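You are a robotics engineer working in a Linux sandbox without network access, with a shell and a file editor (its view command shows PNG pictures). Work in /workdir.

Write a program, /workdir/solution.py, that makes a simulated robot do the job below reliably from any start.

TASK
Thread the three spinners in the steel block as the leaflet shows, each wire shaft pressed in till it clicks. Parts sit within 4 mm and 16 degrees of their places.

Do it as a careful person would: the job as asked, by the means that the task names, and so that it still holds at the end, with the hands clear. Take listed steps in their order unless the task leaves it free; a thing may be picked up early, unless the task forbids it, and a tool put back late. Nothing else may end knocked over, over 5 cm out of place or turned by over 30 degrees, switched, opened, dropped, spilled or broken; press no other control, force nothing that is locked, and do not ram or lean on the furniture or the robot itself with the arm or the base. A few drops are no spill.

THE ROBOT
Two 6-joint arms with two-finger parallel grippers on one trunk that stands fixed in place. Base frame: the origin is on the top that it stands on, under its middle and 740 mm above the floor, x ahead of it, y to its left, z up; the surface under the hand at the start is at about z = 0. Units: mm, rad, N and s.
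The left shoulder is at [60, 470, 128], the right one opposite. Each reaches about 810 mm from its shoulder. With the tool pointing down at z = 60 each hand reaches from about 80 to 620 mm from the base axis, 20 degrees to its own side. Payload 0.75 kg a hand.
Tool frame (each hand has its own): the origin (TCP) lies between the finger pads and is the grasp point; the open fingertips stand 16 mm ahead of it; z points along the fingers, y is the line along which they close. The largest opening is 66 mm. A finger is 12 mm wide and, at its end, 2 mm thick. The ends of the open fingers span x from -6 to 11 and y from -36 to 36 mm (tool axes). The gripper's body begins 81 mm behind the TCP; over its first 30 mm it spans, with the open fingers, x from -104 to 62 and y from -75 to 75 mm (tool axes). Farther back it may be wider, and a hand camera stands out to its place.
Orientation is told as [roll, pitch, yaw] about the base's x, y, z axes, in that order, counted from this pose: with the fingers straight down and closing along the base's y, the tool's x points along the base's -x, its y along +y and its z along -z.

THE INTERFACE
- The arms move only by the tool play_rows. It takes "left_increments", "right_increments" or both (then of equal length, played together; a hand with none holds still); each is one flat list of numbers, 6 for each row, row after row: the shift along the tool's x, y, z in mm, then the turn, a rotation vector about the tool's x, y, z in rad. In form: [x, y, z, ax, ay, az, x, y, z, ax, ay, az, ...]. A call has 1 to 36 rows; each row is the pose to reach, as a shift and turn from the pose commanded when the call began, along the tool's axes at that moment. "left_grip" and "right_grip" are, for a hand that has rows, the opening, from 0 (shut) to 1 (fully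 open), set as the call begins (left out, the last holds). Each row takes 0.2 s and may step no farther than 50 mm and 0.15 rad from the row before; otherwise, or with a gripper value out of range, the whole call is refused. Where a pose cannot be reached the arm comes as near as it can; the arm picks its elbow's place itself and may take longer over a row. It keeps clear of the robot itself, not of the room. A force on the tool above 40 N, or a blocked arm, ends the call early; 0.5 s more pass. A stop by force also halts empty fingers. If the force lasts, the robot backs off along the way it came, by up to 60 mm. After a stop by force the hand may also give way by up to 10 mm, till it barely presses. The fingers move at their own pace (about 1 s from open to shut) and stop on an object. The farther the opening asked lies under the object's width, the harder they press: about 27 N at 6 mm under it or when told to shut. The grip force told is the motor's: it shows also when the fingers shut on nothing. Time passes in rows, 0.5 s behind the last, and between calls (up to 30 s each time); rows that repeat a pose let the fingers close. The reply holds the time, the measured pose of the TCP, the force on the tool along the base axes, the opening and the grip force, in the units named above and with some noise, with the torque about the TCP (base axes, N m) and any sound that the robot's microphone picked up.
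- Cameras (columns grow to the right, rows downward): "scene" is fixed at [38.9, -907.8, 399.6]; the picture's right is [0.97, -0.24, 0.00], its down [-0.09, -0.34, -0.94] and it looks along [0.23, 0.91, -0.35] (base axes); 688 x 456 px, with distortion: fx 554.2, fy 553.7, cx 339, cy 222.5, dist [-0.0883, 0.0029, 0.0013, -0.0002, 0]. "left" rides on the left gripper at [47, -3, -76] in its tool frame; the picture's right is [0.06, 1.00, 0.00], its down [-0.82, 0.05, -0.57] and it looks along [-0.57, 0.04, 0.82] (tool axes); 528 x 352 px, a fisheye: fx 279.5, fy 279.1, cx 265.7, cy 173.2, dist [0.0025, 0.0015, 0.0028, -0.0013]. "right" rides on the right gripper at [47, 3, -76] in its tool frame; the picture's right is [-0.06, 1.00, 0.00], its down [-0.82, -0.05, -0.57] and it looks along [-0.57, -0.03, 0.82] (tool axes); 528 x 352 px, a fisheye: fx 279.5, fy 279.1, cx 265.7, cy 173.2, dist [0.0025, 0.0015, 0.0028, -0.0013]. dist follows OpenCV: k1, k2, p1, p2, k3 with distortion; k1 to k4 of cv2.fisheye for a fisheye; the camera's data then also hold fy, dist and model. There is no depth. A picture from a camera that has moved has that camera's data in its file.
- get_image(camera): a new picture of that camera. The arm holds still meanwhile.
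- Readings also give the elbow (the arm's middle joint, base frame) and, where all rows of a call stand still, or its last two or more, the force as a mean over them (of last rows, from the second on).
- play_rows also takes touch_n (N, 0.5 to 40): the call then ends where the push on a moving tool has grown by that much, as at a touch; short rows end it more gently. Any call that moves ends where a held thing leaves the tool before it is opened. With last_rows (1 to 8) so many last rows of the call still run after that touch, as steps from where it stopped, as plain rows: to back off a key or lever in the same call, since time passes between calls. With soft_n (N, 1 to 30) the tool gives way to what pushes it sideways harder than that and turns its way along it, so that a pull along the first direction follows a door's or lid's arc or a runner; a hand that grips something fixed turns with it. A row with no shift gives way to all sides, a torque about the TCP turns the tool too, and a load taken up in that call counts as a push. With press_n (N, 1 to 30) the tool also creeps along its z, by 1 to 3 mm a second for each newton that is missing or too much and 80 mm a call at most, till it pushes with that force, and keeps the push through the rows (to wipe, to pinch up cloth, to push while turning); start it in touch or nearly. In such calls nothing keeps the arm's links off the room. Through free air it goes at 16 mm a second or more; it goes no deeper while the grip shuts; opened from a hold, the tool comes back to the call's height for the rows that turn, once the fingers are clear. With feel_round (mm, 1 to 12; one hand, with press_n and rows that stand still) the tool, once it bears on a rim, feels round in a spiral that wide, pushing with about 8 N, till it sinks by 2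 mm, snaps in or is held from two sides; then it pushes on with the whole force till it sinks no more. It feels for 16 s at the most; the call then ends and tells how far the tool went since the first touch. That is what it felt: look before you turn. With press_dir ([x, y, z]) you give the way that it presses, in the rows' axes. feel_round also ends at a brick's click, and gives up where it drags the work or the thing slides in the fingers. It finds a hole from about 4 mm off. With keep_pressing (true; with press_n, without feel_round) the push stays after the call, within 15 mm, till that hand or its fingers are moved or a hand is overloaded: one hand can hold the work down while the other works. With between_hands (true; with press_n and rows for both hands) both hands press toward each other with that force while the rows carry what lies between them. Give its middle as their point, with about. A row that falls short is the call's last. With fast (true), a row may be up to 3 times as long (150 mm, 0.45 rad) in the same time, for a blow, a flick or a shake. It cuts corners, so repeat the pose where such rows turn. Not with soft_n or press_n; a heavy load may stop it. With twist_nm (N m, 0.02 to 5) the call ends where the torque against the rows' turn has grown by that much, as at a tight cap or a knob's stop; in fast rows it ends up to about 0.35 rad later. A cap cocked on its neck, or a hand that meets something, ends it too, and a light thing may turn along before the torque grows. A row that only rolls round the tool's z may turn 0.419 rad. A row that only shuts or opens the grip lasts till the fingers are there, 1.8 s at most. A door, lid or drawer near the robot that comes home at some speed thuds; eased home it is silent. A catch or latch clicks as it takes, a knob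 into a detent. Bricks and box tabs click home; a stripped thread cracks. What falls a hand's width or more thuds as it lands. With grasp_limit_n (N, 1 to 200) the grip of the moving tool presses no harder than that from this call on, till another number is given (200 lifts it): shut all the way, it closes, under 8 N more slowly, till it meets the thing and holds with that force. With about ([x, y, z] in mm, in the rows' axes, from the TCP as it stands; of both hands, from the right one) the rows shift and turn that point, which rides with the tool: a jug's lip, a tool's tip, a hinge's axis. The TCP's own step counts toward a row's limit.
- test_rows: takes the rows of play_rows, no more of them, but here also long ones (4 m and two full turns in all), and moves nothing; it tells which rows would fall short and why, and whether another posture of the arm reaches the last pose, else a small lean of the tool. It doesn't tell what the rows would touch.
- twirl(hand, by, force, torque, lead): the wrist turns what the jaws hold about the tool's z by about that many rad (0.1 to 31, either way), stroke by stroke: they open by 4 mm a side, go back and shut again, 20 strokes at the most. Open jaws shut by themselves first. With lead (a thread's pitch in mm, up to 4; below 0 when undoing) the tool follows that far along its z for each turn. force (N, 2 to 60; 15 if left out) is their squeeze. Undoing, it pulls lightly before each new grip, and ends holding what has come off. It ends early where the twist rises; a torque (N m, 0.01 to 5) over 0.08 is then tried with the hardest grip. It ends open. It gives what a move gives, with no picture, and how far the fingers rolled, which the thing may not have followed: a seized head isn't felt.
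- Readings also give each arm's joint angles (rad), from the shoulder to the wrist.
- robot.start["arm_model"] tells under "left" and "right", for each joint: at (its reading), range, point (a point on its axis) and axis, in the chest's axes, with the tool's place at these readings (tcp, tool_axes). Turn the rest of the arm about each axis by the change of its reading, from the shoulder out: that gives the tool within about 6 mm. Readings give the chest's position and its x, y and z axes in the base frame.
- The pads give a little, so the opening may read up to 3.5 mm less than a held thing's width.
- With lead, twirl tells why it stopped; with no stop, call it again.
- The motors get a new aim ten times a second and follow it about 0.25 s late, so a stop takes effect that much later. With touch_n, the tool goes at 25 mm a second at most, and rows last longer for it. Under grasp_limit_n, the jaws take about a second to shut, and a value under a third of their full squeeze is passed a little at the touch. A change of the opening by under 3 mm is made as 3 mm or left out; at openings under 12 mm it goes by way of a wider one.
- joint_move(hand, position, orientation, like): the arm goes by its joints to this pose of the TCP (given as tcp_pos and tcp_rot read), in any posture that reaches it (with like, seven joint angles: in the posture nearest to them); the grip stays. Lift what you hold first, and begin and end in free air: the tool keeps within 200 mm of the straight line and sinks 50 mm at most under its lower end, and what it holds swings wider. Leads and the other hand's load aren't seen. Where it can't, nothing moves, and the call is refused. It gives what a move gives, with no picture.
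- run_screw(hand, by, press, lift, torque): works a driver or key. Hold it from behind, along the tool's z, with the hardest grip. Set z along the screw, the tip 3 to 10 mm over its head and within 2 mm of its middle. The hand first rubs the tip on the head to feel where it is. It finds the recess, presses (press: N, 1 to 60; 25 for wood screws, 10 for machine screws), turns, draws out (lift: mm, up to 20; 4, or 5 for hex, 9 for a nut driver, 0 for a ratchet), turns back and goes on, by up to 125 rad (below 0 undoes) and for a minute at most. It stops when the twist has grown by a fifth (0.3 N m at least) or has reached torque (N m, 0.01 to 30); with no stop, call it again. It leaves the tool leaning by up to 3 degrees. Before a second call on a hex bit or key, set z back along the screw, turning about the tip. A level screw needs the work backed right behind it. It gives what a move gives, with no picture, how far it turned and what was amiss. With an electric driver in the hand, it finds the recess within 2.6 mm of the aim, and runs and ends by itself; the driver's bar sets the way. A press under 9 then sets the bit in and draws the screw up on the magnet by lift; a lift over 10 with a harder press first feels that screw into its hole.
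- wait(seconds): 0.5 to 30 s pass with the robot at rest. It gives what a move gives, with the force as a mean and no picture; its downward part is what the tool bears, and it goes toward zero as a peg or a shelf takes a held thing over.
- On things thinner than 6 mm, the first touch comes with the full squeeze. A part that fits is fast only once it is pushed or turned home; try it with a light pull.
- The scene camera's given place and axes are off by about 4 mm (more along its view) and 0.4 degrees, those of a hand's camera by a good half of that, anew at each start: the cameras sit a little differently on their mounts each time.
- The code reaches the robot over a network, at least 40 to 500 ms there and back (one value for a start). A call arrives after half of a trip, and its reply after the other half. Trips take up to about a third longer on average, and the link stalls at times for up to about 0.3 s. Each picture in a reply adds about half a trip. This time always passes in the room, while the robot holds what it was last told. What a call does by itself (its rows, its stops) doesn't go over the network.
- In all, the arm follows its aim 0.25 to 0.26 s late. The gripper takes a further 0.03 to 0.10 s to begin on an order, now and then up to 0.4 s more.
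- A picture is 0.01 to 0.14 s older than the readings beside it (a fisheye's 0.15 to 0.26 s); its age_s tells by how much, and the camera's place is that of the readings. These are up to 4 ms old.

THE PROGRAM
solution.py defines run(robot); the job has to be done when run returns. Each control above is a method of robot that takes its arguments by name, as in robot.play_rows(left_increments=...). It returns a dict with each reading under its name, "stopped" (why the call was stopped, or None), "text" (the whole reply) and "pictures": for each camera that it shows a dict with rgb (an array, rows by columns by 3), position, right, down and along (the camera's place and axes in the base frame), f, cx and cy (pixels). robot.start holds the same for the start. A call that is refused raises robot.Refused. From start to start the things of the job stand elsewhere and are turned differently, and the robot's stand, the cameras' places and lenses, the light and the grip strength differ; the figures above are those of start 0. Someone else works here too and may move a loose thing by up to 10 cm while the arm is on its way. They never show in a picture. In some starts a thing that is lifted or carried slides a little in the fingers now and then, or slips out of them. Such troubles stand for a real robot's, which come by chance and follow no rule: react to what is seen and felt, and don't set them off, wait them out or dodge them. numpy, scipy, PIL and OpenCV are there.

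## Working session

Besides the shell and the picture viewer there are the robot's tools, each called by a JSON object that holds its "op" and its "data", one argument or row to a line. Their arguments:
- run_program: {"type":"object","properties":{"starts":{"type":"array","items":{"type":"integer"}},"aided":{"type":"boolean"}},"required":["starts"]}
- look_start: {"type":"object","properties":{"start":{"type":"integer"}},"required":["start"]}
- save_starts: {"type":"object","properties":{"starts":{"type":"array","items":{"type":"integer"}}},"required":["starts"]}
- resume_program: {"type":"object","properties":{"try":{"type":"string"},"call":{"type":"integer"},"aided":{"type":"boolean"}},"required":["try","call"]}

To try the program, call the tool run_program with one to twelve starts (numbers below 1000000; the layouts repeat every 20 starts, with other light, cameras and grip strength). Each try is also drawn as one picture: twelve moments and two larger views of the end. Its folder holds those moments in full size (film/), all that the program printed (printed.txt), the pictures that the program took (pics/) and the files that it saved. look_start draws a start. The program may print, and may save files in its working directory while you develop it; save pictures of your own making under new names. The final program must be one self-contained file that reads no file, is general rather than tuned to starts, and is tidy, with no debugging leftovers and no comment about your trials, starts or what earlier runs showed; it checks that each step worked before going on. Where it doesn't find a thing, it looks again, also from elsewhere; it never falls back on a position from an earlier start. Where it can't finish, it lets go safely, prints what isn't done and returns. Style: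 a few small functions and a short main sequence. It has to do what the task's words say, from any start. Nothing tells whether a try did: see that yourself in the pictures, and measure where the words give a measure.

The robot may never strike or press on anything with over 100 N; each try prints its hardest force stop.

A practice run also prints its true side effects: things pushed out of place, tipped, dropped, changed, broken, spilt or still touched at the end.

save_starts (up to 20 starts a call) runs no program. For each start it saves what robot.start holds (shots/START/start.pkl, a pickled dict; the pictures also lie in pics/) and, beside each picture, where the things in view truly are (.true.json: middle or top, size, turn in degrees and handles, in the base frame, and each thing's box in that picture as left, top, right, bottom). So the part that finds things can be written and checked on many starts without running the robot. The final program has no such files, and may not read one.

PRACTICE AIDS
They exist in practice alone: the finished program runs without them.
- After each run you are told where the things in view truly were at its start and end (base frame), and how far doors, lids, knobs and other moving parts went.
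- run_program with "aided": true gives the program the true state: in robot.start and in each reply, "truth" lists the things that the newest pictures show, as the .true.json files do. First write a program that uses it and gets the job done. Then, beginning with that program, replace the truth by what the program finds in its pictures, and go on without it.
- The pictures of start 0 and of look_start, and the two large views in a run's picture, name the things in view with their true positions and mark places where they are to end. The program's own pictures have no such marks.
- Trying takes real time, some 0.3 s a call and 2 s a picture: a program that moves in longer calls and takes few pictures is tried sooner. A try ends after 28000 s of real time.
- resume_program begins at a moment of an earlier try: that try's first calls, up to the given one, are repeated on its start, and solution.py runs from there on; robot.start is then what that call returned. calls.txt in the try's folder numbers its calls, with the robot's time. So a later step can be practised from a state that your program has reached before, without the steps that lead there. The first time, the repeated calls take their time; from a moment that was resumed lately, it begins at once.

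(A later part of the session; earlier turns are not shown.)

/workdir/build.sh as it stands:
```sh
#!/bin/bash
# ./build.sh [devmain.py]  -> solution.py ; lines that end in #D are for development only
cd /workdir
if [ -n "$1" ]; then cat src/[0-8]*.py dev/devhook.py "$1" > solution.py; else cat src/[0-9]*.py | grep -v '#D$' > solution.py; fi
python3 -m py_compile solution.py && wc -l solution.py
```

```bash
cd /workdir && ./build.sh && sed -n 1,560p solution.py
```

```text
2260 solution.py
"""Threads three inline spinners. Units: mm, rad; the base frame unless told otherwise."""
import copy
from contextlib import suppress

import cv2
import numpy as np
from scipy import ndimage, sparse
from scipy.linalg import block_diag
from scipy.optimize import least_squares
from scipy.spatial import ConvexHull
from scipy.spatial.distance import cdist
from scipy.spatial.transform import Rotation

UP = np.array([0.0, 0.0, 1.0])
TOOL_DOWN = np.diag([-1.0, 1.0, -1.0])


# ---------------------------------------------------------------- geometry and kinematics

def unit(v):
    v = np.asarray(v, float)
    return v / (np.linalg.norm(v, axis=-1, keepdims=True) + 1e-12)


def turn(rotvec):
    return Rotation.from_rotvec(rotvec).as_matrix()


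def rotvec(R):
    return Rotation.from_matrix(R).as_rotvec()


def about(axis, angle):
    """Rotations about the x (0), y (1) or z (2) axis, for any array of angles."""
    angle = np.asarray(angle, float)
    R = np.zeros(angle.shape + (3, 3))
    i, j = (axis + 1) % 3, (axis + 2) % 3
    R[..., axis, axis] = 1
    R[..., i, i] = R[..., j, j] = np.cos(angle)
    R[..., j, i] = np.sin(angle)
    R[..., i, j] = -np.sin(angle)
    return R


def flip(R):
    return np.swapaxes(R, -1, -2)


def apply(R, v):
    return np.einsum('...ij,...j->...i', R, v)


def wrap(angle):
    return (angle + np.pi) % (2 * np.pi) - np.pi


def short_of(value, wanted, scale):
    """A cost for falling short of what is wanted."""
    return (np.maximum(wanted - value, 0) / scale) ** 2


def grid(*values):
    """All combinations of these values, a row each."""
    return np.stack(np.meshgrid(*values, indexing='ij'), -1).reshape(-1, len(values)).astype(float)


def tool_axes(heading, lean=0.0):
    """The tool with its camera facing that heading, the fingers leaning forward from straight down."""
    return about(2, heading) @ about(1, -np.asarray(lean)) @ TOOL_DOWN


JOINT_LOW = np.array([-3.054, -1.815, 0.25, -3.054, 0.18, -3.054])
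JOINT_HIGH = np.array([3.054, 1.221, 3.106, 3.054, 2.199, 3.054])
UPPER_ARM, FOREARM, WRIST = np.array([60.0, 0.0, 300.0]), 300.0, 199.8


class Arm:
    """The kinematics of the right (side 1) or left (side -1) arm."""

    def __init__(self, side):
        self.side, self.shoulder, self.axes = side, np.array([60.0, -470.0 * side, 128.0]), np.eye(3)
        self.offsets = np.zeros(6)

    def forward(self, q):
        """TCP, tool axes, elbow and wrist for joint angles q."""
        upper = self.axes @ about(2, self.side * q[..., 0]) @ about(1, q[..., 1])
        fore = upper @ about(1, q[..., 2])
        R = fore @ about(2, self.side * q[..., 3]) @ about(1, q[..., 4]) @ about(2, self.side * q[..., 5])
        elbow = self.shoulder + upper @ UPPER_ARM
        wrist = elbow + FOREARM * fore[..., 2]
        return wrist + WRIST * R[..., 2], R, elbow, wrist

    def inverse(self, p, R):
        """Joint angles for a tool pose, with the wrist bent the way it is at the start; NaN out of reach."""
        w = (p - WRIST * R[..., 2] - self.shoulder) @ self.axes
        out, dist, upper = np.hypot(w[..., 0], w[..., 1]), np.linalg.norm(w, axis=-1), np.linalg.norm(UPPER_ARM)
        cosine = (dist ** 2 + upper ** 2 - FOREARM ** 2) / (2 * dist * upper)
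        waist = np.arctan2(w[..., 1], w[..., 0])
        rise = np.arctan2(out, w[..., 2]) - np.arccos(np.where(abs(cosine) < 1, cosine, np.nan))
        lift = rise - np.arctan2(UPPER_ARM[0], UPPER_ARM[2])
        fore = np.arctan2(out - upper * np.sin(rise), w[..., 2] - upper * np.cos(rise))
        M = flip(self.axes @ about(2, waist) @ about(1, fore)) @ R
        roll, spin = np.arctan2(M[..., 1, 2], M[..., 0, 2]), np.arctan2(M[..., 2, 1], -M[..., 2, 0])
        bend = np.arccos(np.clip(M[..., 2, 2], -1, 1))
        return np.stack([self.side * waist, lift, fore - lift, self.side * roll, bend, self.side * spin], -1)

    def jacobian(self, q):
        """The TCP's shift and the tool's turn for each joint's turn."""
        p, R = self.forward(q + 1e-6 * np.vstack([np.zeros(6), np.eye(6)]))[:2]
        return np.hstack([p[1:] - p[0], rotvec(R[1:] @ R[0].T)]).T / 1e-6

    def to_ends(self, q):
        """How far the joints are from the nearest end of a range, be it truly or as they are read."""
        low, high = JOINT_LOW + np.maximum(self.offsets, 0), JOINT_HIGH + np.minimum(self.offsets, 0)
        return np.minimum(q - low, high - q).min(-1)

    def allows(self, q, margin=0.1):
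        """Inside the joints' ranges, and the upper arm not leaning far back, least of all to the wall on the left."""
        back = 5 - 330 * np.sin(q[..., 1])
        sideways = back * np.sin(q[..., 0]) + 56 * np.cos(q[..., 0])
        return (self.to_ends(q) > margin) & (back < 225) & ((self.side > 0) | (sideways < 108 - 50 * margin))

    def strain(self, q):
        """Zero in postures that move precisely; it grows near full stretch, a straight wrist and the joints' ends."""
        return short_of(q[..., 2], 1.0, 0.28) + short_of(q[..., 4], 0.5, 0.25) + short_of(self.to_ends(q), 0.3, 0.2)


# ---------------------------------------------------------------- hand cameras

def camera_axes(picture):
    u, _, v = np.linalg.svd(np.array([picture['right'], picture['down'], picture['along']]).T)
    return u @ v


class Lens:
    """A fisheye lens: points in the camera's axes to pixels and back."""

    def __init__(self, picture):
        self.focal = np.array([picture['f'], picture['fy']])
        self.centre = np.array([picture['cx'], picture['cy']])
        self.dist = np.r_[np.array(picture['dist'])[::-1], 1.0]

    def pixels(self, points):
        off = np.hypot(points[..., 0], points[..., 1]) + 1e-12
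        angle = np.arctan2(off, points[..., 2])
        return points[..., :2] * (angle * np.polyval(self.dist, angle ** 2) / off)[..., None] * self.focal + self.centre

    def rays(self, pixels):
        m = (np.asarray(pixels, float) - self.centre) / self.focal
        bent = np.linalg.norm(m, axis=-1) + 1e-12
        angle = bent
        for _ in range(4):
            angle = bent / np.polyval(self.dist, angle ** 2)
        return np.concatenate([m * (np.sin(angle) / bent)[..., None], np.cos(angle)[..., None]], -1)


def true_camera(hand, p, R, q, errors):
    """The true pose of a camera read at (p, R); errors are six joint offsets, then the mount's shift and turn."""
    p0, R0 = hand.as_read.forward(q)[:2]
    p1, R1 = hand.arm.forward(q + errors[:6])[:2]
    change = R1 @ R0.T
    return p1 + change @ (p - p0 + R @ errors[6:9]), change @ R @ turn(errors[9:])


class View:
    """A picture of a hand's camera, with the true pose of the camera and of the tool."""

    shade = 1.0

    def __init__(self, hand, picture):
        self.hand, self.lens, self.rgb = hand, hand.lens, picture['rgb']
        self.read = (np.array(picture['position'], float), camera_axes(picture), hand.q.copy())
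        self.opening, self.even, self.clear = hand.opening, None, None
        self.locate()

    def locate(self):
        self.p, self.R = true_camera(self.hand, *self.read, self.hand.errors)
        shift, axes = self.hand.mount()
        self.tool_R = self.R @ axes.T
        self.tool_p = self.p - self.tool_R @ shift

    def pixels(self, points):
        return self.lens.pixels((np.asarray(points, float) - self.p) @ self.R)

    def rays(self, pixels):
        return self.lens.rays(pixels) @ self.R.T

    def to_fingers(self, rays, margin=1.0):
        """How far these rays go till they meet the hand's own fingers."""
        origin = (self.p - self.tool_p) @ self.tool_R
        return np.min([f.hit(origin, rays @ self.tool_R, self.opening, margin) for f in FINGERS], 0)

    def balanced(self):
        """The picture with the table's grey at 125."""
        if self.even is None:
            self.even = np.clip(self.rgb * (125 / self.hand.grey), 0, 255).round().astype(np.uint8)
        return self.even

    def uncovered(self):
        """One in the pixels that the fingers don't cover."""
        if self.clear is None:
            rows, columns = self.rgb.shape[:2]
            coarse = np.isinf(self.to_fingers(self.rays(np.mgrid[0.5:columns:2, 0.5:rows:2].T), 0.2))
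            self.clear = np.kron(coarse, np.ones((2, 2), np.uint8))
        return self.clear

    def in_hand(self):
        """The same picture, told in the tool's frame, for a thing in the shade of the fingers."""
        view = copy.copy(self)
        view.even, view.clear, view.shade = self.balanced(), self.uncovered(), 2.6
        (view.p, view.R), view.tool_p, view.tool_R = self.hand.mount(), np.zeros(3), np.eye(3)
        return view

    def without(self, things, margin=0):
        """The same picture, with these things counted as cover."""
        view = copy.copy(self)
        view.even, view.clear = self.balanced(), self.uncovered().copy()
        for thing, piece in ((thing, piece) for thing in things for piece in thing.shape.pieces if piece.hull):
            corners = thing.at(piece.points)
            if (unit(corners - self.p) @ self.R[:, 2]).min() > 0.2:
                cv2.fillConvexPoly(view.clear, cv2.convexHull(self.pixels(corners).round().astype(np.int32)), 0)
        view.clear = cv2.erode(view.clear, np.ones((2 * margin + 1,) * 2, np.uint8))
        return view

    def without_held(self):
        return self.without([self.hand.held.from_frame(self.tool_p, self.tool_R)], 2)

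    def sample(self, points):
        """The balanced colours at a sheet of points, and one where they aren't covered."""
        where = self.pixels(points).astype(np.float32)
        return (cv2.remap(self.balanced(), where, None, cv2.INTER_LINEAR),
                cv2.remap(self.uncovered(), where, None, cv2.INTER_NEAREST))

    def on_level(self, pixels, height):
        rays = self.rays(pixels)
        return self.p + rays * ((height - self.p[2]) / np.minimum(rays[..., 2], -1e-3))[..., None]


def crossing(origins, rays):
    """The point nearest to all rays."""
    across = np.eye(3) - rays[:, :, None] * rays[:, None, :]
    return np.linalg.solve(across.sum(0) + 1e-9 * np.eye(3), apply(across, origins).sum(0))


# ---------------------------------------------------------------- one arm with its gripper and camera

FULL_OPENING = 66.0
# How far the command leads each joint when it turns down (first row) and up, and by how much that may be relearnt.
LAG = np.array([[-3.0, -38.0, -13.0, -4.0, -5.0, -4.0], [3.0, -4.0, 3.0, 4.0, 4.0, 4.0]]) * 1e-3
LAG_LEEWAY = np.array([6.0, 22.0, 18.0, 11.0, 11.0, 9.0]) * 1e-3
JOINT_STIFFNESS = np.array([60.0, 200, 400, 20, 135, 10]) * 1e3


class Stopped(Exception):
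    """A move ended early or went astray."""


class OutOfReach(Stopped):
    """The arm cannot go, or could not go, all the way."""


class Hand:
    """Works in true joint angles (reading plus offset) and commands ahead of the joints' friction."""

    def __init__(self, robot, name):
        self.robot, self.name, self.side = robot, name, 1 if name == 'right' else -1
        self.arm, self.as_read, self.lens = Arm(self.side), Arm(self.side), Lens(robot.start['pictures'][name])
        self.errors, self.mounts, self.grey = np.zeros(12), [], None
        self.held, self.source, self.clicked, self.lag = None, None, False, LAG
        self.read(robot.start)
        self.aim = self.q.copy()

    def read(self, reply):
        """Takes in a reply; the joint readings are sharpened by the finer readings of the tool."""
        self.reply, self.opening = reply, reply[self.name + '_opening']
        self.force = np.array(reply[self.name + '_force'], float)
        self.clicked |= any(line.startswith('heard') and ('snap' in line or 'click' in line)
                            for line in reply.get('text', '').splitlines())
        q = np.delete(reply[self.name + '_joint angles'], 2)
        self.read_p = np.array(reply[self.name + '_tcp_pos'], float)
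        self.read_R = Rotation.from_euler('xyz', reply[self.name + '_tcp_rot']).as_matrix() @ TOOL_DOWN
        p, R = self.as_read.forward(q)[:2]
        weight = np.array([8.0] * 3 + [1000.0] * 3)
        J = self.as_read.jacobian(q) * weight[:, None]
        gap = np.r_[self.read_p - p, rotvec(self.read_R @ R.T)] * weight
        self.q = q + np.linalg.solve(J.T @ J + 1e6 * np.eye(6), J.T @ gap)

    @property
    def joints(self):
        return self.q + self.errors[:6]

    @property
    def pose(self):
        return self.arm.forward(self.joints)[:2]

    def mount(self):
        """The camera's true place and axes in the tool's frame."""
        mean = np.median(self.mounts, 0)
        axes = turn(mean[3:])
        return mean[:3] + axes @ self.errors[6:9], axes @ turn(self.errors[9:])

    def look(self):
        picture = self.robot.get_image(camera=self.name)['pictures'][self.name]
        self.mounts.append(np.r_[(picture['position'] - self.read_p) @ self.read_R,
                                 rotvec(self.read_R.T @ camera_axes(picture))])
        return View(self, picture)

    def call(self, control, **arguments):
        try:
            self.read(control(**arguments))
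        except self.robot.Refused as why:
            raise Stopped(f'refused: {why}') from why

    def sync(self):
        """Makes the commanded pose known again. The hand has to be in free air."""
        aim = np.clip(self.q + self.lag.mean(0), JOINT_LOW + 0.01, JOINT_HIGH - 0.01)
        p, R = self.as_read.forward(aim)[:2]
        angles = Rotation.from_matrix(R @ TOOL_DOWN).as_euler('xyz')
        self.call(self.robot.joint_move, hand=self.name, position=p.tolist(), orientation=angles.tolist(),
                  like=np.insert(aim, 2, 0).tolist())
        self.aim = aim

    def send(self, aims, **options):
        """Plays these commanded joint angles as rows, with more rows where a step is too long."""
        aims = np.vstack([self.aim, aims])
        p, R = self.as_read.forward(aims)[:2]
        size = np.maximum(np.linalg.norm(np.diff(p, axis=0), axis=1) / 44,
                          np.linalg.norm(rotvec(R[1:] @ flip(R[:-1])), axis=1) / 0.135)
        aims = np.vstack([np.linspace(a, b, int(n) + 2)[1:] for a, b, n in zip(aims, aims[1:], size)])
        for part in np.array_split(aims, -(-len(aims) // 36)):
            self.play(part, **options)

    def play(self, aims, tries=3, **options):
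        """One call of rows. A stop on force close to the goal comes from the joints' friction, and the move goes on."""
        p0, R0 = self.as_read.forward(self.aim)[:2]
        p, R = self.as_read.forward(aims)[:2]
        rows = np.hstack([(p - p0) @ R0, rotvec(R0.T @ R)])
        self.call(self.robot.play_rows, **{self.name + '_increments': rows.ravel().tolist()}, **options)
        why = self.reply['stopped']
        if not why and 'out of reach' in self.reply['text']:
            self.aim = self.q + self.lag.mean(0)
            raise OutOfReach(f'the {self.name} arm fell short')
        self.aim = self.q.copy() if why else aims[-1]
        if why:
            rest = np.linalg.norm(self.as_read.forward(aims[-1] - self.lag.mean(0))[0] - self.read_p)
            if tries == 1 or rest > 22 or 'force' not in why:
                raise Stopped(why)
            shares = np.array([0.3, 0.6, 0.85, 1, 1, 1])[:, None]
            self.play(self.aim + shares * (aims[-1] - self.aim), tries - 1, **options)

    def follow(self, path, learn=True, hold=3, **options):
        """Moves through these true joint angles, a row each, and learns the friction from where it ends."""
        at, aim, way, aims = self.q, self.aim, np.zeros(6), []
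        for q in np.asarray(path) - self.errors[:6]:
            moves = abs(q - at) > 8e-4
            way = np.where(moves, np.sign(q - at), way)
            at = np.where(moves, q, at)
            aim = np.where(moves, q + np.where(way > 0, self.lag[1], self.lag[0]), aim)
            aims.append(aim)
        first = np.asarray(path)[min(2, len(path) - 1)] - self.joints
        taken_up = self.q + self.lag.mean(0) + 0.4 * np.sign(first) * np.diff(self.lag, axis=0)[0]
        start = self.q
        self.send([np.where(abs(first) > 8e-4, taken_up, self.aim)] + aims + [aim] * hold, **options)
        if learn:
            self.learn_lag(way, at - start)

    def learn_lag(self, way, travel):
        surprise = np.clip(self.aim - self.q - np.where(way > 0, self.lag[1], self.lag[0]), -0.012, 0.012)
        gain = np.where(way == 0, 0, np.where(abs(travel) > 0.008, 0.6, 0.25))
        change = gain * surprise * np.array([np.where(way < 0, 1, 0.4), np.where(way > 0, 1, 0.4)])
        self.lag = np.clip(self.lag + change, LAG - LAG_LEEWAY, LAG + LAG_LEEWAY)

    def swing(self, corners, step):
        """Goes through these postures, straight in joint space, easing in and out."""
        corners = np.vstack([self.joints, corners])
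        dense = np.linspace(corners[:-1], corners[1:], 12, axis=1).reshape(-1, 6)
        p, R = self.arm.forward(dense)[:2]
        sizes = [np.linalg.norm(np.diff(p, axis=0), axis=1) / step, abs(np.diff(dense, axis=0)).max(1) / 0.14,
                 np.linalg.norm(rotvec(R[1:] @ flip(R[:-1])), axis=1) / 0.125]
        rows = np.r_[0, np.max(sizes, 0) + 1e-9].cumsum()
        share = np.r_[0.5, np.ones(int(rows[-1])), 0.5].cumsum()
        self.follow(np.array([np.interp(share / share[-1] * rows[-1], rows, q) for q in dense.T]).T)

    def line(self, p, R=None, step=12.0, **options):
        """Takes the TCP straight to a pose, step mm a row."""
        p0, R0 = self.pose
        spin = np.zeros(3) if R is None else rotvec(R @ R0.T)
        rows = int(max(np.linalg.norm(p - p0) / step, np.linalg.norm(spin) / 0.08)) + 1
        share = np.arange(1, rows + 1)[:, None] / rows
        path = self.arm.inverse(p0 + share * (p - p0), turn(share * spin) @ R0)
        if not self.arm.allows(path, -0.02).all():
            raise OutOfReach(f'the {self.name} arm would fall short')
        self.follow(path, **options)

    def home_in(self, p, R, way, stops, within):
        """Comes up to a pose from this way, halting at each distance; again if it ends too far to the side."""
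        for _ in range(4):
            for back in stops:
                self.line(p + back * way, R, step=6)
            aside = np.linalg.norm(np.cross(self.pose[0] - p, way))
            if aside < within:
                return
            stops = stops[-2:]
        if aside > within + 3.5:
            raise Stopped('something holds the hand back')

    def bear_down(self, limit):
        """Pushes straight down till a click or this force, loading the joints in step so that the hand stays put."""
        rest, (p, R) = self.aim, self.pose
        per_newton, drift = -self.arm.jacobian(self.joints)[2] / JOINT_STIFFNESS, np.zeros(6)
        for push in range(4, 50, 3):
            aim = rest + push * per_newton + drift
            self.send([(self.aim + aim) / 2, aim, aim])
            if self.clicked or np.linalg.norm(self.force) > limit:
                break
            drift += 0.8 * np.nan_to_num(self.arm.inverse(np.r_[p[:2], self.pose[0][2]], R) - self.joints)

    def ease_off(self):
        self.send(np.linspace(self.aim, self.q + self.lag.mean(0), 4)[1:])

    def grip(self, opening, rows=1, **options):
        rest = self.q + self.lag.mean(0) + 0.5 * (self.aim - self.q - self.lag.mean(0))
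        self.send([rest] * rows, **{self.name + '_grip': float(np.clip(opening / FULL_OPENING, 0, 1))}, **options)


# ---------------------------------------------------------------- self-calibration

ERROR_SPREAD = np.r_[np.radians([3.0] * 6), [3.0] * 3, np.radians([0.25] * 3)]


def features(view):
    grey = cv2.cvtColor(view.rgb, cv2.COLOR_RGB2GRAY)
    grey = np.clip(grey * (190.0 / np.percentile(grey, 97)), 0, 255).astype(np.uint8)
    free = cv2.erode(view.uncovered(), np.ones((15, 15), np.uint8))
    points, marks = cv2.SIFT_create(900, contrastThreshold=0.02, enable_precise_upscale=True).detectAndCompute(
        grey, free)
    if marks is None:
        return np.zeros((0, 2)), np.zeros((0, 128), np.float32)
    return np.array([k.pt for k in points]), np.sqrt(marks / marks.sum(1, keepdims=True))


def matches(view_a, found_a, view_b, found_b):
    """Indices of features that look alike and agree with one motion of the camera."""
    (pixels_a, marks_a), (pixels_b, marks_b) = found_a, found_b
    if min(len(marks_a), len(marks_b)) < 15:
        return np.zeros((2, 0), int)
    gap = np.sqrt(np.maximum(2 - 2 * marks_a @ marks_b.T, 0))
    best, second = np.partition(gap, 1, axis=1)[:, :2].T
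    a, b = np.arange(len(gap)), gap.argmin(1)
    rays_a, rays_b = view_a.lens.rays(pixels_a), view_b.lens.rays(pixels_b[b])
    good = (gap.argmin(0)[b] == a) & (best < 0.72 * second) & (best < 0.4) & (rays_a[:, 2] > 0.3) & (rays_b[:, 2] > 0.3)
    if good.sum() < 12:
        return np.zeros((2, 0), int)
    flat_a, flat_b = (r[good, :2] / r[good, 2:] for r in (rays_a, rays_b))
    agree = cv2.findEssentialMat(flat_a, flat_b, np.eye(3), cv2.RANSAC, 0.999, 0.004)[1]
    if agree is None or agree.sum() < 12:
        return np.zeros((2, 0), int)
    return np.array([a[good], b[good]])[:, agree[:, 0] > 0]


def tracks(views):
    """Spots seen in three views or more: (view, spot) and pixel of each sighting, and the spots' rough places."""
    found = [features(v) for v in views]
    first = np.cumsum([0] + [len(f[0]) for f in found])
    links = np.hstack([matches(views[i], found[i], views[j], found[j]) + first[[i, j], None]
                       for i in range(len(views)) for j in range(i)])
    graph = sparse.coo_matrix((np.ones(links.shape[1]), tuple(links)), (first[-1], first[-1]))
    group = sparse.csgraph.connected_components(graph, directed=False)[1]
    seen_in = np.repeat(np.arange(len(views)), np.diff(first))
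    pixels = np.vstack([f[0] for f in found])
    rays = np.vstack([v.rays(f[0]) for v, f in zip(views, found)])
    origins = np.array([v.p for v in views])[seen_in]
    sightings, spots = [], []
    for g in np.flatnonzero(np.bincount(group) >= 3):
        members = np.flatnonzero(group == g)
        members = members[np.bincount(seen_in[members])[seen_in[members]] == 1]
        if len(members) < 3 or np.ptp(origins[members], axis=0).max() < 40:
            continue
        spot = crossing(origins[members], rays[members])
        if np.median((unit(spot - origins[members]) * rays[members]).sum(1)) > 0.99 and abs(spot[2] - 100) < 300:
            sightings += [(seen_in[m], len(spots), m) for m in members]
            spots.append(spot)
    view, spot, member = np.array(sightings, int).reshape(-1, 3).T
    return view, spot, pixels[member], np.array(spots)


def camera_poses(views, hands, errors):
    poses = [true_camera(v.hand, *v.read, errors[hands.index(v.hand)]) for v in views]
    return np.array([p for p, _ in poses]), np.array([R for _, R in poses])


def calibrate(hands, views):
    """Bundle adjustment of both arms' joint offsets and camera mounts. Gives the spots and the misfit in pixels."""
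    view, spot, pixels, spots = tracks(views)
    errors, spread = np.array([h.errors for h in hands]), np.tile(ERROR_SPREAD, len(hands))
    lens = views[0].lens
    for step in range(16):
        p, R = camera_poses(views, hands, errors)
        moved = [camera_poses(views, hands, errors + 1e-5 * d.reshape(errors.shape)) for d in np.eye(errors.size)]
        by_error = np.stack([np.hstack([p1 - p, rotvec(R1 @ flip(R))]) / 1e-5 for p1, R1 in moved], -1)
        arm = spots[spot] - p[view]
        local = apply(flip(R[view]), arm)
        misfit = pixels - lens.pixels(local)
        by_local = np.stack([(lens.pixels(local + 1e-3 * d) - pixels + misfit) / 1e-3 for d in np.eye(3)], -1)
        by_spot = by_local @ flip(R[view])
        size = np.linalg.norm(misfit, axis=1)
        weight = (1 / 0.3 / np.sqrt(1 + (size / max(0.4, 20 * 0.6 ** step)) ** 2))[:, None, None]
        A = np.concatenate([-by_spot, np.cross(by_spot, arm[:, None])], -1) @ by_error[view] * weight
        B, r = by_spot * weight, misfit[..., None] * weight
        sums = sparse.csr_matrix((np.ones(len(spot)), (spot, np.arange(len(spot)))))
        BB, BA, Br = ((sums @ (flip(B) @ M).reshape(len(spot), -1)).reshape(len(spots), 3, -1) for M in (B, A, r))
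        BB = np.linalg.inv(BB + 1e-4 * np.eye(3))
        normal = (flip(A) @ A).sum(0) - (flip(BA) @ BB @ BA).sum(0) + np.diag(spread ** -2)
        pull = (flip(A) @ r).sum(0) - (flip(BA) @ BB @ Br).sum(0) - (errors.ravel() / spread ** 2)[:, None]
        change = np.linalg.solve(normal, pull)
        spots += (BB @ (Br - BA @ change))[..., 0]
        errors += change.reshape(errors.shape)
    for hand, e in zip(hands, errors):
        hand.errors, hand.arm.offsets = e, e[:6]
    for v in views:
        v.locate()
    return spots[np.bincount(spot, size < 1.0) >= 3], float(np.median(size))


def table_grey(views):
    """The table's colour in these pictures."""
    pixels, found = np.mgrid[4:528:8, 4:352:8].T.reshape(-1, 2), []
    for view in views:
        x, y = view.on_level(pixels, 0.0)[:, :2].T
        at = pixels[:, 1], pixels[:, 0]
        found.append(view.rgb[at][(abs(x - 280) < 180) & (abs(y) < 480) & (view.uncovered()[at] > 0)])
    colours = np.vstack(found) + 1.0
    warmth = colours[:, 0] / colours[:, 2]
    return np.median(colours[warmth < 1.1 * np.percentile(warmth, 30)], 0)


# ---------------------------------------------------------------- clearance of gripper and arm

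def highest(normals, offsets, points):
    """How far each point lies outside the farthest of some planes."""
    heights = normals.astype(points.dtype) @ points.reshape(-1, 3).T
    heights += offsets.astype(points.dtype)[:, None]
    return heights.max(0).reshape(points.shape[:-1])


class Solid:
    """A convex piece of the gripper in the tool's frame; jaw tells which way it travels on opening."""

    def __init__(self, corners, jaw=0):
        hull = ConvexHull(corners)
        self.faces, self.jaw = np.unique(hull.equations.round(6), axis=0), jaw
        self.outline = np.unique(np.linspace(corners[:, None], corners[None], 5).reshape(-1, 3), axis=0)
        self.outline = self.outline[(abs(self.outline @ self.faces[:, :3].T + self.faces[:, 3]) < 0.01).sum(1) >= 2]

    def gap(self, points, opening):
        offset = self.faces[:, 3] - self.faces[:, 1] * self.jaw * opening / 2
        return highest(self.faces[:, :3], offset, points)

    def hit(self, origin, rays, opening, margin):
        """How far along each ray this piece begins, grown by the margin; infinity where the ray misses."""
```

```bash
cd /workdir && n=$(grep -n "the leaflet" solution.py | head -3); echo "$n"; grep -n "^# ----" solution.py; grep -n -i -E "note\(|debug|truth|pickle|open\(|run [0-9]|start [0-9]|layout|TODO|trial" solution.py; cat src/58_recipe.py src/60_survey.py src/64_bench.py | grep -v '#D$'
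```

```text
1169:# ---------------------------------------------------------------- the leaflet's recipe
1288:    """The slab that the leaflet on its stand fills, from the spots of the calibration that lie on it."""
1372:        """Nil in the leaflet, the block and the boards' labels; low far from a shape's board and where it was not."""
18:# ---------------------------------------------------------------- geometry and kinematics
128:# ---------------------------------------------------------------- hand cameras
245:# ---------------------------------------------------------------- one arm with its gripper and camera
426:# ---------------------------------------------------------------- self-calibration
537:# ---------------------------------------------------------------- clearance of gripper and arm
734:# ---------------------------------------------------------------- what the things look like
858:# ---------------------------------------------------------------- fitting a shape's outline to pictures
1169:# ---------------------------------------------------------------- the leaflet's recipe
1186:# ---------------------------------------------------------------- the survey of the table
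1221:# ---------------------------------------------------------------- finding things in the survey's pictures
1339:# ---------------------------------------------------------------- what is known of the table
1441:# ---------------------------------------------------------------- choosing grasps and postures
1687:# ---------------------------------------------------------------- picking up and laying down
1936:# ---------------------------------------------------------------- threading
2069:# ---------------------------------------------------------------- turning the blades
2121:# ---------------------------------------------------------------- the job


# ---------------------------------------------------------------- the leaflet's recipe

SKIRTS = {colour: skirt(colour) for colour in ('purple', 'green', 'orange')}
BEADS = {colour: bead(colour) for colour in ('white', 'yellow', 'black', 'purple', 'red')}
GOLD, SILVER = blade('gold'), blade('silver')
# The leaflet's steps in their order: what goes on the wire at each label.
STEPS = [{'purple': WIRE, 'green': WIRE, 'orange': WIRE},
         SKIRTS,
         {'purple': WEIGHT, 'green': WEIGHT, 'orange': WEIGHT},
         {'purple': BEADS['white'], 'green': BEADS['yellow'], 'orange': BEADS['black']},
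         {'purple': BEADS['purple'], 'green': GOLD, 'orange': GOLD},
         {'purple': SILVER, 'green': BEADS['red'], 'orange': BEADS['white']},
         {'purple': BEADS['red']}]
# The way the blades point, from the direction purple to orange.
BLADE_HEADING = np.radians(-21.0)


# ---------------------------------------------------------------- the survey of the table

SURVEY_HEIGHT = 240.0
# x, y, heading and lean (degrees) of the right hand; the left hand's poses are their mirror images.
SURVEY_POSES = [(300, -60, 60, 15), (170, -10, 10, 5), (200, -70, -30, 35), (320, -40, -90, -15), (430, -70, -70, -20),
                (430, -150, -100, 5), (430, -250, -70, -30), (330, -280, 0, 0), (440, -170, 20, 60),
                (180, -160, 20, 15), (290, -430, 60, 25), (420, -330, 140, 15), (440, -380, 100, -15),
                (235, -425, 10, -14)]


def parked(hand):
    return hand.arm.inverse(np.array([275.0, -420.0 * hand.side, 280.0]), tool_axes(0.0))


def survey_postures(hand, poses):
    x, y, heading, lean = poses.T
    places = np.c_[x, y * hand.side, np.full(len(x), SURVEY_HEIGHT)]
    return hand.arm.inverse(places, tool_axes(np.radians(heading * hand.side), np.radians(lean)))


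def survey(hands, variant=0):
    """Pictures of the whole table from well above the tallest things; each variant takes them from other places."""
    views, slabs = [], [Slab((300, 0, 0), np.eye(3), (300, 600, 180))]
    scatter = np.random.default_rng(variant).uniform(-1, 1, (len(SURVEY_POSES), 4)) * (45, 45, 25, 10) * (variant > 0)
    for hand, other in (hands, hands[::-1]):
        Room(hand, other, slabs=slabs).travel(parked(hand))
    for hand, other in (hands, hands[::-1]):
        room = Room(hand, other, slabs=slabs)
        plain, varied = (survey_postures(hand, poses) for poses in (np.array(SURVEY_POSES), SURVEY_POSES + scatter))
        fine = hand.arm.allows(varied) & (room.room_at(varied, hand.opening) > 22)
        views += room.pictures_from(np.where(fine[:, None], varied, plain))
        room.travel(parked(hand))
    return views


# ---------------------------------------------------------------- what is known of the table

def upright(thing, height):
    """The same thing, level and at this height."""
    return Sighting(thing.shape, np.r_[thing.p[:2], height], about(2, thing.heading))


class Bench:
    """The two hands, the fixtures, the loose parts, what is on each wire, and sightings and grasps that failed."""

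    def __init__(self, hands):
        self.hands, self.stacks, self.loose = hands, {colour: [] for colour in STATIONS}, []
        self.views, self.boards, self.block, self.leaflet = [], {}, None, None
        self.absent, self.missed, self.surveys = [], [], 0

    def other(self, hand):
        return self.hands[hand is self.hands[0]]

    def take_stock(self, views):
        """Finds the fixtures and all the parts that aren't threaded yet in the pictures of a survey."""
        wood = from_above(views, BOARD_TOP, ['wood'])['wood']
        self.views, self.boards = views, {side: find_board(views, wood, side) for side in PEGS}
        before, self.block = self.block, find_block(views, self.block)
        for thing in self.threaded():
            moved = thing.in_frame(before.p, before.R).from_frame(np.r_[self.block.p[:2], before.p[2]], self.block.R)
            thing.p, thing.R = moved.p, moved.R
        wanted = [shape for colour in STATIONS for shape in self.missing(colour)]
        guesses = [Sighting(WIRE, p + 3 * UP, np.eye(3)) for p in self.boards[-1].at(RACK)]
        racked = [best_fit([guess], best_views(views, guess.at(50 * UP)), shift=3.0, swivel=0.03) for guess in guesses]
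        wires = [wire for wire in sorted(racked, key=lambda w: -w.score)[:wanted.count(WIRE)] if wire.score > 0.04]
        self.loose = wires + find_parts(self, [s for s in wanted if s is not WIRE], wires + self.threaded())

    def likely(self, shape, point):
        """Nil in the leaflet, the block and the boards' labels; low far from a shape's board and where it was not."""
        barred = [Slab(board.at((-101, 0, 0)), board.R, (9, 50, BOARD_TOP + 8)) for board in self.boards.values()]
        barred += [self.leaflet, self.walls()[1]]
        home = self.boards[1 if shape.kind in ('bead', 'blade') else -1]
        doubts = sum(thing.shape is shape and np.linalg.norm(thing.middle - point) < 18 for thing in self.absent)
        return all(slab.gap(point) > 0 for slab in barred) * 0.4 ** (doubts + (np.linalg.norm(point - home.p) > 280))

    def admits(self, seen):
        """Whether a sighting lies above the table and before the leaflet, whose print shows parts, too."""
        points = seen.at(seen.shape.points)
        lowest = points[:, 2].min() - self.block.p[2]
        return lowest > -6 and self.leaflet.gap(points).min() > (-8 if lowest < 4 else -2)

    def level(self):
        """Tilts and lifts the frame so that the things rest at the known heights of table, boards, pegs and rack."""
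        feet = [self.block.p] + [board.at((-101, 0, 0)) for board in self.boards.values()]
        for thing in self.loose:
            points = thing.at(thing.shape.points)
            foot = points[points[:, 2].argmin()]
            rests = np.array([RACK_TOP] if thing.shape is WIRE else [0, BOARD_TOP, 20.0])
            feet.append(foot - UP * rests[abs(foot[2] - self.block.p[2] - rests).argmin()])
        rows = np.c_[np.array(feet)[:, :2], np.ones(len(feet))]
        plane = least_squares(lambda c: rows @ c - np.array(feet)[:, 2], [0, 0, self.block.p[2]], loss='cauchy').x
        p, R = plane[2] * UP, turn([plane[1], -plane[0], 0])
        for arm in (hand.arm for hand in self.hands):
            arm.shoulder, arm.axes = (arm.shoulder - p) @ R, R.T @ arm.axes
        for view in self.views:
            view.locate()
        self.loose = [thing.in_frame(p, R) for thing in self.loose]
        self.block = upright(self.block.in_frame(p, R), 0)
        self.boards = {side: upright(board.in_frame(p, R), 0) for side, board in self.boards.items()}

    def threaded(self):
        return [thing for stack in self.stacks.values() for thing in stack]

    def wire_in(self, thing):
        """The wire in the block that runs through a thing, or None."""
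        wires = [stack[0] for stack in self.stacks.values() if stack and stack[0] is not thing]
        return next((wire for wire in wires if np.linalg.norm((thing.p - wire.p)[:2]) < 5), None)

    def missing(self, colour):
        return [step[colour] for step in STEPS if colour in step][len(self.stacks[colour]):]

    def hole(self, colour):
        return self.block.at((STATIONS[colour], 0, BLOCK_TOP))

    def room(self, hand, but=None):
        """What this hand has to keep clear of, leaving out one thing."""
        balls = [thing.balls for thing in self.loose + self.threaded() if thing is not but]
        balls += [rod(board.at((x, y, BOARD_TOP)), board.at((x, y, top - 3.5)), 3.5)
                  for side, board in self.boards.items() for x, y, top in PEGS[side]]
        return Room(hand, self.other(hand), balls, self.decks() + self.walls() + [self.leaflet])

    def decks(self):
        return [Slab(board.p, board.R, (110, 100, BOARD_TOP)) for board in self.boards.values()]

    def walls(self):
        """The rack and the block."""
        return [Slab(self.boards[-1].at((84, 0, 0)), self.boards[-1].R, (13, 86, RACK_TOP)),
                Slab(self.block.p, self.block.R, (130, 30, BLOCK_TOP))]

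    def unhidden(self, views, point, but=None):
        """These pictures, with the other things that lie before a point counted as cover."""
        things = [thing for thing in self.loose + self.threaded() if thing is not but and thing.shape is not WIRE]
        reaches = [np.linalg.norm(point - view.p) + 10 for view in views]
        return [view.without(thing for thing in things if np.linalg.norm(thing.middle - view.p) < reach)
                for view, reach in zip(views, reaches)]
```

```bash
cd /workdir && cat src/70_picking.py src/80_job.py | grep -v '#D$'
```

```text
# ---------------------------------------------------------------- picking up and laying down

BACK_OFF = 26.0
# The cost of a grasp from which on the fingers are likely to miss a blade.
HEMMED_IN = 6.0
# The share of a sure score that will do after one, two and three rounds of pictures.
LENIENCE = (1.0, 0.8, 0.6)


def sharpen(bench, thing, views):
    """A thing's pose as close pictures show it."""
    shape, standing = thing.shape, thing.axis[2] > 0.98
    on_wire, views = bench.wire_in(thing), bench.unhidden(views, thing.middle, but=thing)
    swivel = 0.2 if not standing else {'skirt': 0.06, 'blade': (0.02, 0.02, 0.2)}.get(shape.kind, 0.003)
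    options = dict(shift=6.0, swivel=swivel, blurs=CLOSE_BLURS)
    guess = upright(thing, thing.p[2]) if standing and shape.kind != 'skirt' else thing
    seen = best_fit([guess], views, **options)
    if on_wire and seen.score < 1.5 * shape.sure_score:
        seen = max(seen, find_on_wire(shape, thing.p, thing.p[2] + np.array([-5, 0, 5]), views), key=lambda s: s.score)
    elif not on_wire and (seen.score < shape.sure_score or shape.kind == 'blade'):
        guesses = [Sighting(shape, guess.p + shift, guess.R) for shift in grid((-7, 0, 7), (-7, 0, 7), 0)]
        seen = best_fit(guesses + [identify(shape, thing.middle, views)], views, **options)
    if shape.kind == 'bead' and not standing:
        seen.p, seen.R = seen.middle - thing.R @ shape.middle, thing.R
    return seen


def sight_held(hand, views):
    """Updates the pose of the thing in the fingers. A swing takes clear evidence, which beads and wires don't give."""
    held, site, views = hand.held.anchor, hand.held.site, [view.in_hand() for view in views]
    if hand.opening < 0.3 * site.width:
        raise Stopped(f'the {held.shape} has left the fingers')
    up, pads = unit(hand.pose[1][2] * [1, 0, 1]), held.at(site.middle)
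    options = dict(axes=np.c_[np.cross([0, 1, 0], up), [0, 1, 0], up], pivot=site.middle)
    seen = best_fit([held], views, shift=(0.35, 0.4, 1.2), swivel=(0.03, 0.003, 0.1), blurs=CLOSE_BLURS[2:], **options)
    swings, swivel = ([0], 0.003) if held.shape.kind in ('bead', 'wire') else ((-50, -25, 0, 25, 50), (0.04, 0.3, 0.1))
    guesses = [Sighting(held.shape, pads + R @ (held.p - pads) - drop * up, R @ held.R)
               for R in about(1, np.radians(swings)) for drop in (0, 4)]
    other = best_fit(guesses, views, shift=(1.0, 0.6, 3.0), swivel=swivel, blurs=CLOSE_BLURS, **options)
    if other.score > 1.3 * seen.score + 0.04:
        hand.held = Held(other, site)
    else:
        hand.held = Held(seen, site, held)


def close_on(bench, grasp):
    """Goes to a planned grasp and shuts the fingers on the thing."""
    hand, back = grasp.hand, -grasp.R[:, 2]
    bench.room(hand).travel(hand.arm.inverse(grasp.p + BACK_OFF * back, grasp.R))
    hand.home_in(grasp.p, grasp.R, back, (17, 9, 4, 0), 0.9)
    hand.grip(0, 6, grasp_limit_n=grasp.site.force)
    if not -4 - 0.15 * grasp.site.width < hand.opening - grasp.site.width < 2:
        hand.grip(grasp.opening, 4)
        hand.line(grasp.p + BACK_OFF * back, grasp.R)
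        raise Stopped(f'the fingers missed the {grasp.thing.shape}')
    held = Held(grasp.thing.in_frame(*hand.pose), grasp.site)
    held.p[1] -= held.at(grasp.site.middle)[1]
    return held


def look_and_plan(bench, grasp, onward):
    """Looks at a thing from beside its grasp and plans the grasp anew; again while in doubt, or if much has changed."""
    hand, thing, views, doubts = grasp.hand, grasp.thing, [], 0
    hand.grip(grasp.opening, 3)
    for _ in range(5):
        room, behind = bench.room(hand), grasp.p - grasp.R @ (10, 0, 32)
        views += room.pictures_from(viewpoints_beside(room, few(thing.balls), behind, grasp.R, views))
        seen = sharpen(bench, thing, views)
        if seen.score < LENIENCE[doubts] * thing.shape.sure_score or not bench.admits(seen):
            doubts += 1
            if doubts == len(LENIENCE):
                break
            continue
        moved, tipped = np.linalg.norm(seen.middle - thing.middle), seen.axis @ thing.axis < 0.9
        thing.p, thing.R = seen.p, seen.R
        before, grasp = grasp, plan_grasp(bench, hand, thing, onward, near=grasp.R)
        if grasp is None:
            return None
        if grasp.opening != before.opening:
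            hand.grip(grasp.opening, 4)
        if moved > 7:
            views = []
        elif len(views) > 4 or not (tipped or np.linalg.norm(rotvec(grasp.R @ before.R.T)) > 0.4):
            return grasp
    bench.absent.append(thing)
    raise Stopped(f'the {thing.shape} is not where it was')


def peg_in(bench, thing):
    """If a thing sits on a peg or in the rack: how far above its foot that ends, and the board. Else 0 and None."""
    for side, board in bench.boards.items():
        for x, y, top in PEGS[side] + RACK * (side < 0):
            if thing.axis[2] > 0.95 and np.linalg.norm((board.at((x, y, 0)) - thing.p)[:2]) < 6.5:
                return top - thing.p[2], board
    return 0.0, None


def lift_clear(bench, hand, thing):
    """Lifts the held thing, in short steps while a peg runs through it, and sees that the board stays behind."""
    (p, R), (top, board) = hand.pose, peg_in(bench, thing)
    tight = max(top - MOUTH[thing.shape.kind], 0)
    if board:
        for rise in np.linspace(0, tight + 2, int(tight / 5) + 2)[1:]:
            hand.line(p + rise * UP, R, step=2, learn=False)
        before = hand.look().without_held()
        hand.line(p + (tight + 18) * UP, R, step=7)
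        if has_come_along(before, hand.look().without_held(), board, thing.p):
            hand.line(p, R, step=3, learn=False)
            let_go(hand, p - BACK_OFF * R[:, 2])
            raise Stopped(f'the {thing.shape} sticks on its peg')
    if bench.wire_in(thing):
        top = bench.wire_in(thing).p[2] + WIRE_TIP - thing.p[2]
    hand.line(p + max(top + 14, tight + 18, 32) * UP, R, step=7)


def sight_hole(bench, hand, bead):
    """Finds which way the hole points in a bead that may have rolled, from as many sides as that takes."""
    places, views = bead.middle * [1, 1, 0] + grid((-10, 0, 10), (-10, 0, 10), 1), []
    places[:, 2] = np.max([slab.half[2] * (slab.gap(places) < 0) for slab in bench.decks() + bench.walls()], 0)
    guesses = [Sighting(bead.shape, place, np.eye(3)) for place in places]
    hand.grip(45, 4)
    for wanted in (1.0, 0.5, 0.4, 0.3, 0.2):
        room = bench.room(hand)
        views += room.pictures_from(viewpoints_beside(room, few(bead.balls), *side_view(room, bead, views), views))
        clear = bench.unhidden(views, bead.middle, but=bead)
        seen = best_fit(guesses, clear, shift=(6, 6, 0.5), swivel=0.003, blurs=CLOSE_BLURS)
        axis, sign = hole_of(seen, clear)
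        if seen.score > LENIENCE[-1] * bead.shape.sure_score:
            bead.R = about(2, np.arctan2(axis[1], axis[0])) @ about(1, np.arccos(axis[2]))
            bead.p = seen.middle - bead.R @ bead.shape.middle
            if sign > wanted:
                return


def pick_up(bench, planned, onward):
    """Takes a loose thing and lifts it off whatever it is on, unless a close look speaks against the planned grasp."""
    hand, thing = planned.hand, planned.thing
    if thing.shape.kind == 'bead' and not peg_in(bench, thing)[1] and not bench.wire_in(thing):
        sight_hole(bench, hand, thing)
    grasp = look_and_plan(bench, planned, onward)
    if cost_of(grasp) > max(planned.cost + 3, HEMMED_IN):
        park(bench, hand)
        return False
    bench.missed.append(grasp)
    hand.held, hand.source = close_on(bench, grasp), thing
    bench.loose.remove(thing)
    lift_clear(bench, hand, thing)
    sight_held(hand, [hand.look()])
    bench.missed.pop()
    return True


def resting_places(bench, hand):
    """Poses on the bare table for the held thing, the likely best first: in free room, its top to the shoulder."""
    held, shape, room, arm = hand.held, hand.held.shape, bench.room(hand), hand.arm
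    spots = grid(np.arange(150, 480, 30), np.arange(-480, 481, 30), 8)
    free = np.min([room.to_balls(spots, room.balls)] + [slab.gap(spots) for slab in room.slabs], 0)
    way = (arm.shoulder - spots)[:, :2]
    cost = np.where(free > 35, short_of(free, 70, 20) + ((np.linalg.norm(way, axis=1) - 390) / 80) ** 2, np.inf)
    cost += short_of(420, abs(spots[:, :2]).max(1), 30)
    tilts = np.radians([tilt for tilt, _ in RESTS[shape.kind]])
    swerves, askews = np.arange(-9, 9) * np.pi / 9, (0, -0.3, 0.3, -0.8, 0.8, -1.5, 1.5)
    k, swerve, tilt, askew, fall = grid(np.argsort(cost)[:14], swerves, tilts, askews, (1.5, 5, 9)).T
    k = k.astype(int)
    axes = about(2, np.arctan2(way[k, 1], way[k, 0]) + swerve + np.pi * (tilt < 0)) @ about(1, tilt + askew)
    feet = spots[k] - apply(axes, shape.middle)
    feet[:, 2] = fall - (axes[:, 2] @ shape.points.T).min(1)
    q = arm.inverse(*held.tool_pose(feet, axes))
    total = cost[k] + room_cost(room, q, held.site.width + 8, -1.0) + arm.strain(q)
    total += (tilt != 0) * (1 + 2 * swerve ** 2) + 1.5 * fall + 30 * abs(askew)
    return [Sighting(shape, feet[j], axes[j]) for j in np.argsort(total)[:12:2] if np.isfinite(total[j])]


def lay_down(bench, hand, rate=None):
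    """Puts the held thing on the bare table, or a wire back where it stood; rate gives the cost of a place."""
    held = hand.held
    places = [hand.source] if held.shape is WIRE else resting_places(bench, hand)
    if not places:
        raise Stopped(f'no place to lay the {held.shape} down')
    place = min(places, key=rate) if rate else places[0]
    p, R = held.tool_pose(place.p, place.R)
    bench.room(hand).travel(hand.arm.inverse(p + 32 * UP, R))
    for above in (22, 17, 12, 5, 0):
        hand.line(p + above * UP, R, step=4, learn=above > 5)
        if hand.pose[0][2] > p[2] + above + 6:
            break
    bench.loose.append(held.from_frame(*hand.pose))
    let_go(hand, hand.pose[0] - BACK_OFF * R[:, 2])


def let_go(hand, away):
    """Opens the fingers and draws the TCP back to this point."""
    held, hand.held = hand.held, None
    hand.grip(held.site.width + 10, 4)
    hand.line(away, step=7)


def park(bench, hand):
    bench.room(hand).travel(parked(hand))


def best_grasp(bench, things, onward):
    """The best grasp of any of these things, with the nearer hand if that does well; onward gives a hand's rating."""
    best = None
    for hand in sorted(bench.hands, key=lambda h: min(np.linalg.norm(t.p - h.arm.shoulder) for t in things)):
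        if best is None or best.cost > 5:
            for thing in things:
                best = plan_grasp(bench, hand, thing, onward(hand), limit=best.cost if best else 25) or best
    return best


def cost_of(grasp):
    return grasp.cost if grasp else np.inf


def rating(bench, thing, onward):
    """Rates another place for a thing by the best grasp that it would allow there."""
    def rate(place):
        loose, bench.loose = bench.loose, [other for other in bench.loose if other is not thing]
        grasp, bench.loose = best_grasp(bench, [place], onward), loose
        return cost_of(grasp)
    return rate


def fetch(bench, colour, shape):
    """Gets a thing into a hand in a way that lets it be threaded; one that lies awkwardly is moved elsewhere first."""
    def onward(hand):
        return threading_cost(bench, hand, colour)

    def anyhow(hand):
        return lambda held: 0.0

    for worst in (7.0, 9.0, 11.0, 15.0, 25.0):
        things = [thing for thing in bench.loose if thing.shape is shape]
        things = [thing for thing in things if np.linalg.norm((thing.p - bench.hole(colour))[:2]) < 5] or things
        if not things:
            raise Stopped(f'no {shape} in sight')
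        grasp = best_grasp(bench, things, onward)
        shift = None if cost_of(grasp) < worst else best_grasp(bench, things, anyhow)
        if cost_of(grasp) < max(worst, min(cost_of(shift), HEMMED_IN) + 2):
            if pick_up(bench, grasp, onward(grasp.hand)):
                return grasp.hand
        elif shift:
            if pick_up(bench, shift, anyhow(shift.hand)):
                lay_down(bench, shift.hand, rating(bench, shift.thing, onward))
                park(bench, shift.hand)
    raise Stopped(f'no way to grasp the {shape}')


# ---------------------------------------------------------------- the job

ATTEMPTS = 7


def get_ready(bench):
    """Surveys the table, calibrates both arms on its pictures and finds the things."""
    for hand in bench.hands:
        hand.sync()
    views = survey(bench.hands)
    spots, misfit = calibrate(bench.hands, views)
    for hand in bench.hands:
        hand.grey = table_grey([view for view in views if view.hand is hand])
    bench.leaflet = find_leaflet(spots)
    bench.take_stock(views)
    bench.level()


def get_clear(bench, hand):
    """Lifts a hand from wherever it has stopped, lays down what it still holds and parks it."""
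    if hand.held is None or hand.opening < 0.3 * hand.held.site.width:
        hand.held = None
        hand.grip(max(hand.opening + 4, 16), 4)
    (p, R), top = hand.pose, SURVEY_HEIGHT + (20 if hand.held else 0)
    for _ in range(2):
        path = hand.arm.inverse(grid(p[0], p[1], np.arange(hand.pose[0][2], top, 10)), R)
        path = path[hand.arm.allows(path, -0.02).cumprod() > 0]
        if len(path) > 1:
            with suppress(OutOfReach):
                hand.follow(path, learn=False)
    hand.sync()
    if hand.held:
        lay_down(bench, hand)
    park(bench, hand)


def start_afresh(bench):
    """Frees both hands and finds everything anew."""
    for hand in sorted(bench.hands, key=lambda h: h.pose[0][2]):
        get_clear(bench, hand)
    bench.surveys += 1
    bench.take_stock(survey(bench.hands, bench.surveys))


def with_retries(bench, action):
    """Does an action; after a mishap the table is surveyed again and the action is told so."""
    for attempt in range(ATTEMPTS):
        try:
            if attempt:
                start_afresh(bench)
            return action(attempt > 0)
        except Stopped as why:
            print('Trouble:', why)
    raise Stopped(f'given up after {ATTEMPTS} attempts')


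def nearer_hand(bench, colour):
    return min(bench.hands, key=lambda hand: np.linalg.norm(bench.hole(colour) - hand.arm.shoulder))


def is_seated(bench, hand, colour, shape, lenient):
    """Looks whether a thing has come to its seat and books it there; one that is short of it counts as loose."""
    seat = seat_of(bench, colour)
    seen = on_station(bench, hand, colour, shape, seat, lenient=lenient)
    seated = seen and seen.p[2] < seat[2] + (3.3 if shape.kind == 'blade' else 4.5)
    seated = seated and (shape is not WIRE or seen.axis[2] > 0.99 and any(h.clicked for h in bench.hands))
    if seen:
        bench.loose = [thing for thing in bench.loose if np.linalg.norm((thing.p - seat)[:2]) > 12]
        seen = upright(seen, seen.p[2]) if shape is WIRE and seen.axis[2] > 0.99 else seen
        (bench.stacks[colour] if seated else bench.loose).append(seen)
    park(bench, hand)
    return seated


def add_part(bench, colour, shape):
    """Threads one thing, or presses one wire in."""
    def attempt(again):
        nonlocal brought
        if len(bench.stacks[colour]) > count:
            return
        if brought and is_seated(bench, nearer_hand(bench, colour), colour, shape, lenient=False):
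            return bench.take_stock(bench.views)
        hand, brought = fetch(bench, colour, shape), True
        put_on(bench, hand, colour)
        if not is_seated(bench, hand, colour, shape, lenient=True):
            raise Stopped(f'the {shape} has not come to its seat')

    count, brought = len(bench.stacks[colour]), False
    for hand in bench.hands:
        hand.clicked = False
    with_retries(bench, attempt)


def align_blades(bench, colour, look_first=False):
    """Turns the blade on this wire, if there is one, till it points as the leaflet shows."""
    def attempt(again):
        if again or look_first:
            sight_blade(bench, nearer_hand(bench, colour), colour, thing)
        for _ in range(6):
            if abs(heading_error(bench, thing.heading)) < HEADING_TOLERANCE * (2 if look_first else 1):
                return
            turn_blade(bench, colour, thing)
        raise Stopped(f'the {thing.shape} does not turn')

    for thing in bench.stacks[colour]:
        if thing.shape.kind == 'blade':
            with_retries(bench, attempt)


def thread_spinners(bench):
    for step in STEPS:
        for colour in sorted(step, key=lambda c: -np.linalg.norm(bench.hole(c) - bench.hands[0].arm.shoulder)):
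            add_part(bench, colour, step[colour])
            if step[colour].kind == 'blade':
                align_blades(bench, colour)
    for colour in STATIONS:
        align_blades(bench, colour, look_first=True)


def give_up(bench, why):
    """Tells what is missing and gets the hands empty and out of the way."""
    print(f'Not finished: {why}.')
    for colour in STATIONS:
        print(f'Missing at the {colour} label:', ', '.join(map(str, bench.missing(colour))) or 'no part')
    for hand in bench.hands:
        try:
            if bench.block:
                get_clear(bench, hand)
        except Stopped as trouble:
            print(f'The {hand.name} hand stays where it is: {trouble}.')


def run(robot):
    bench = Bench((Hand(robot, 'left'), Hand(robot, 'right')))
    try:
        get_ready(bench)
        thread_spinners(bench)
        print('The three spinners are threaded.')
    except Stopped as why:
        give_up(bench, why)
```

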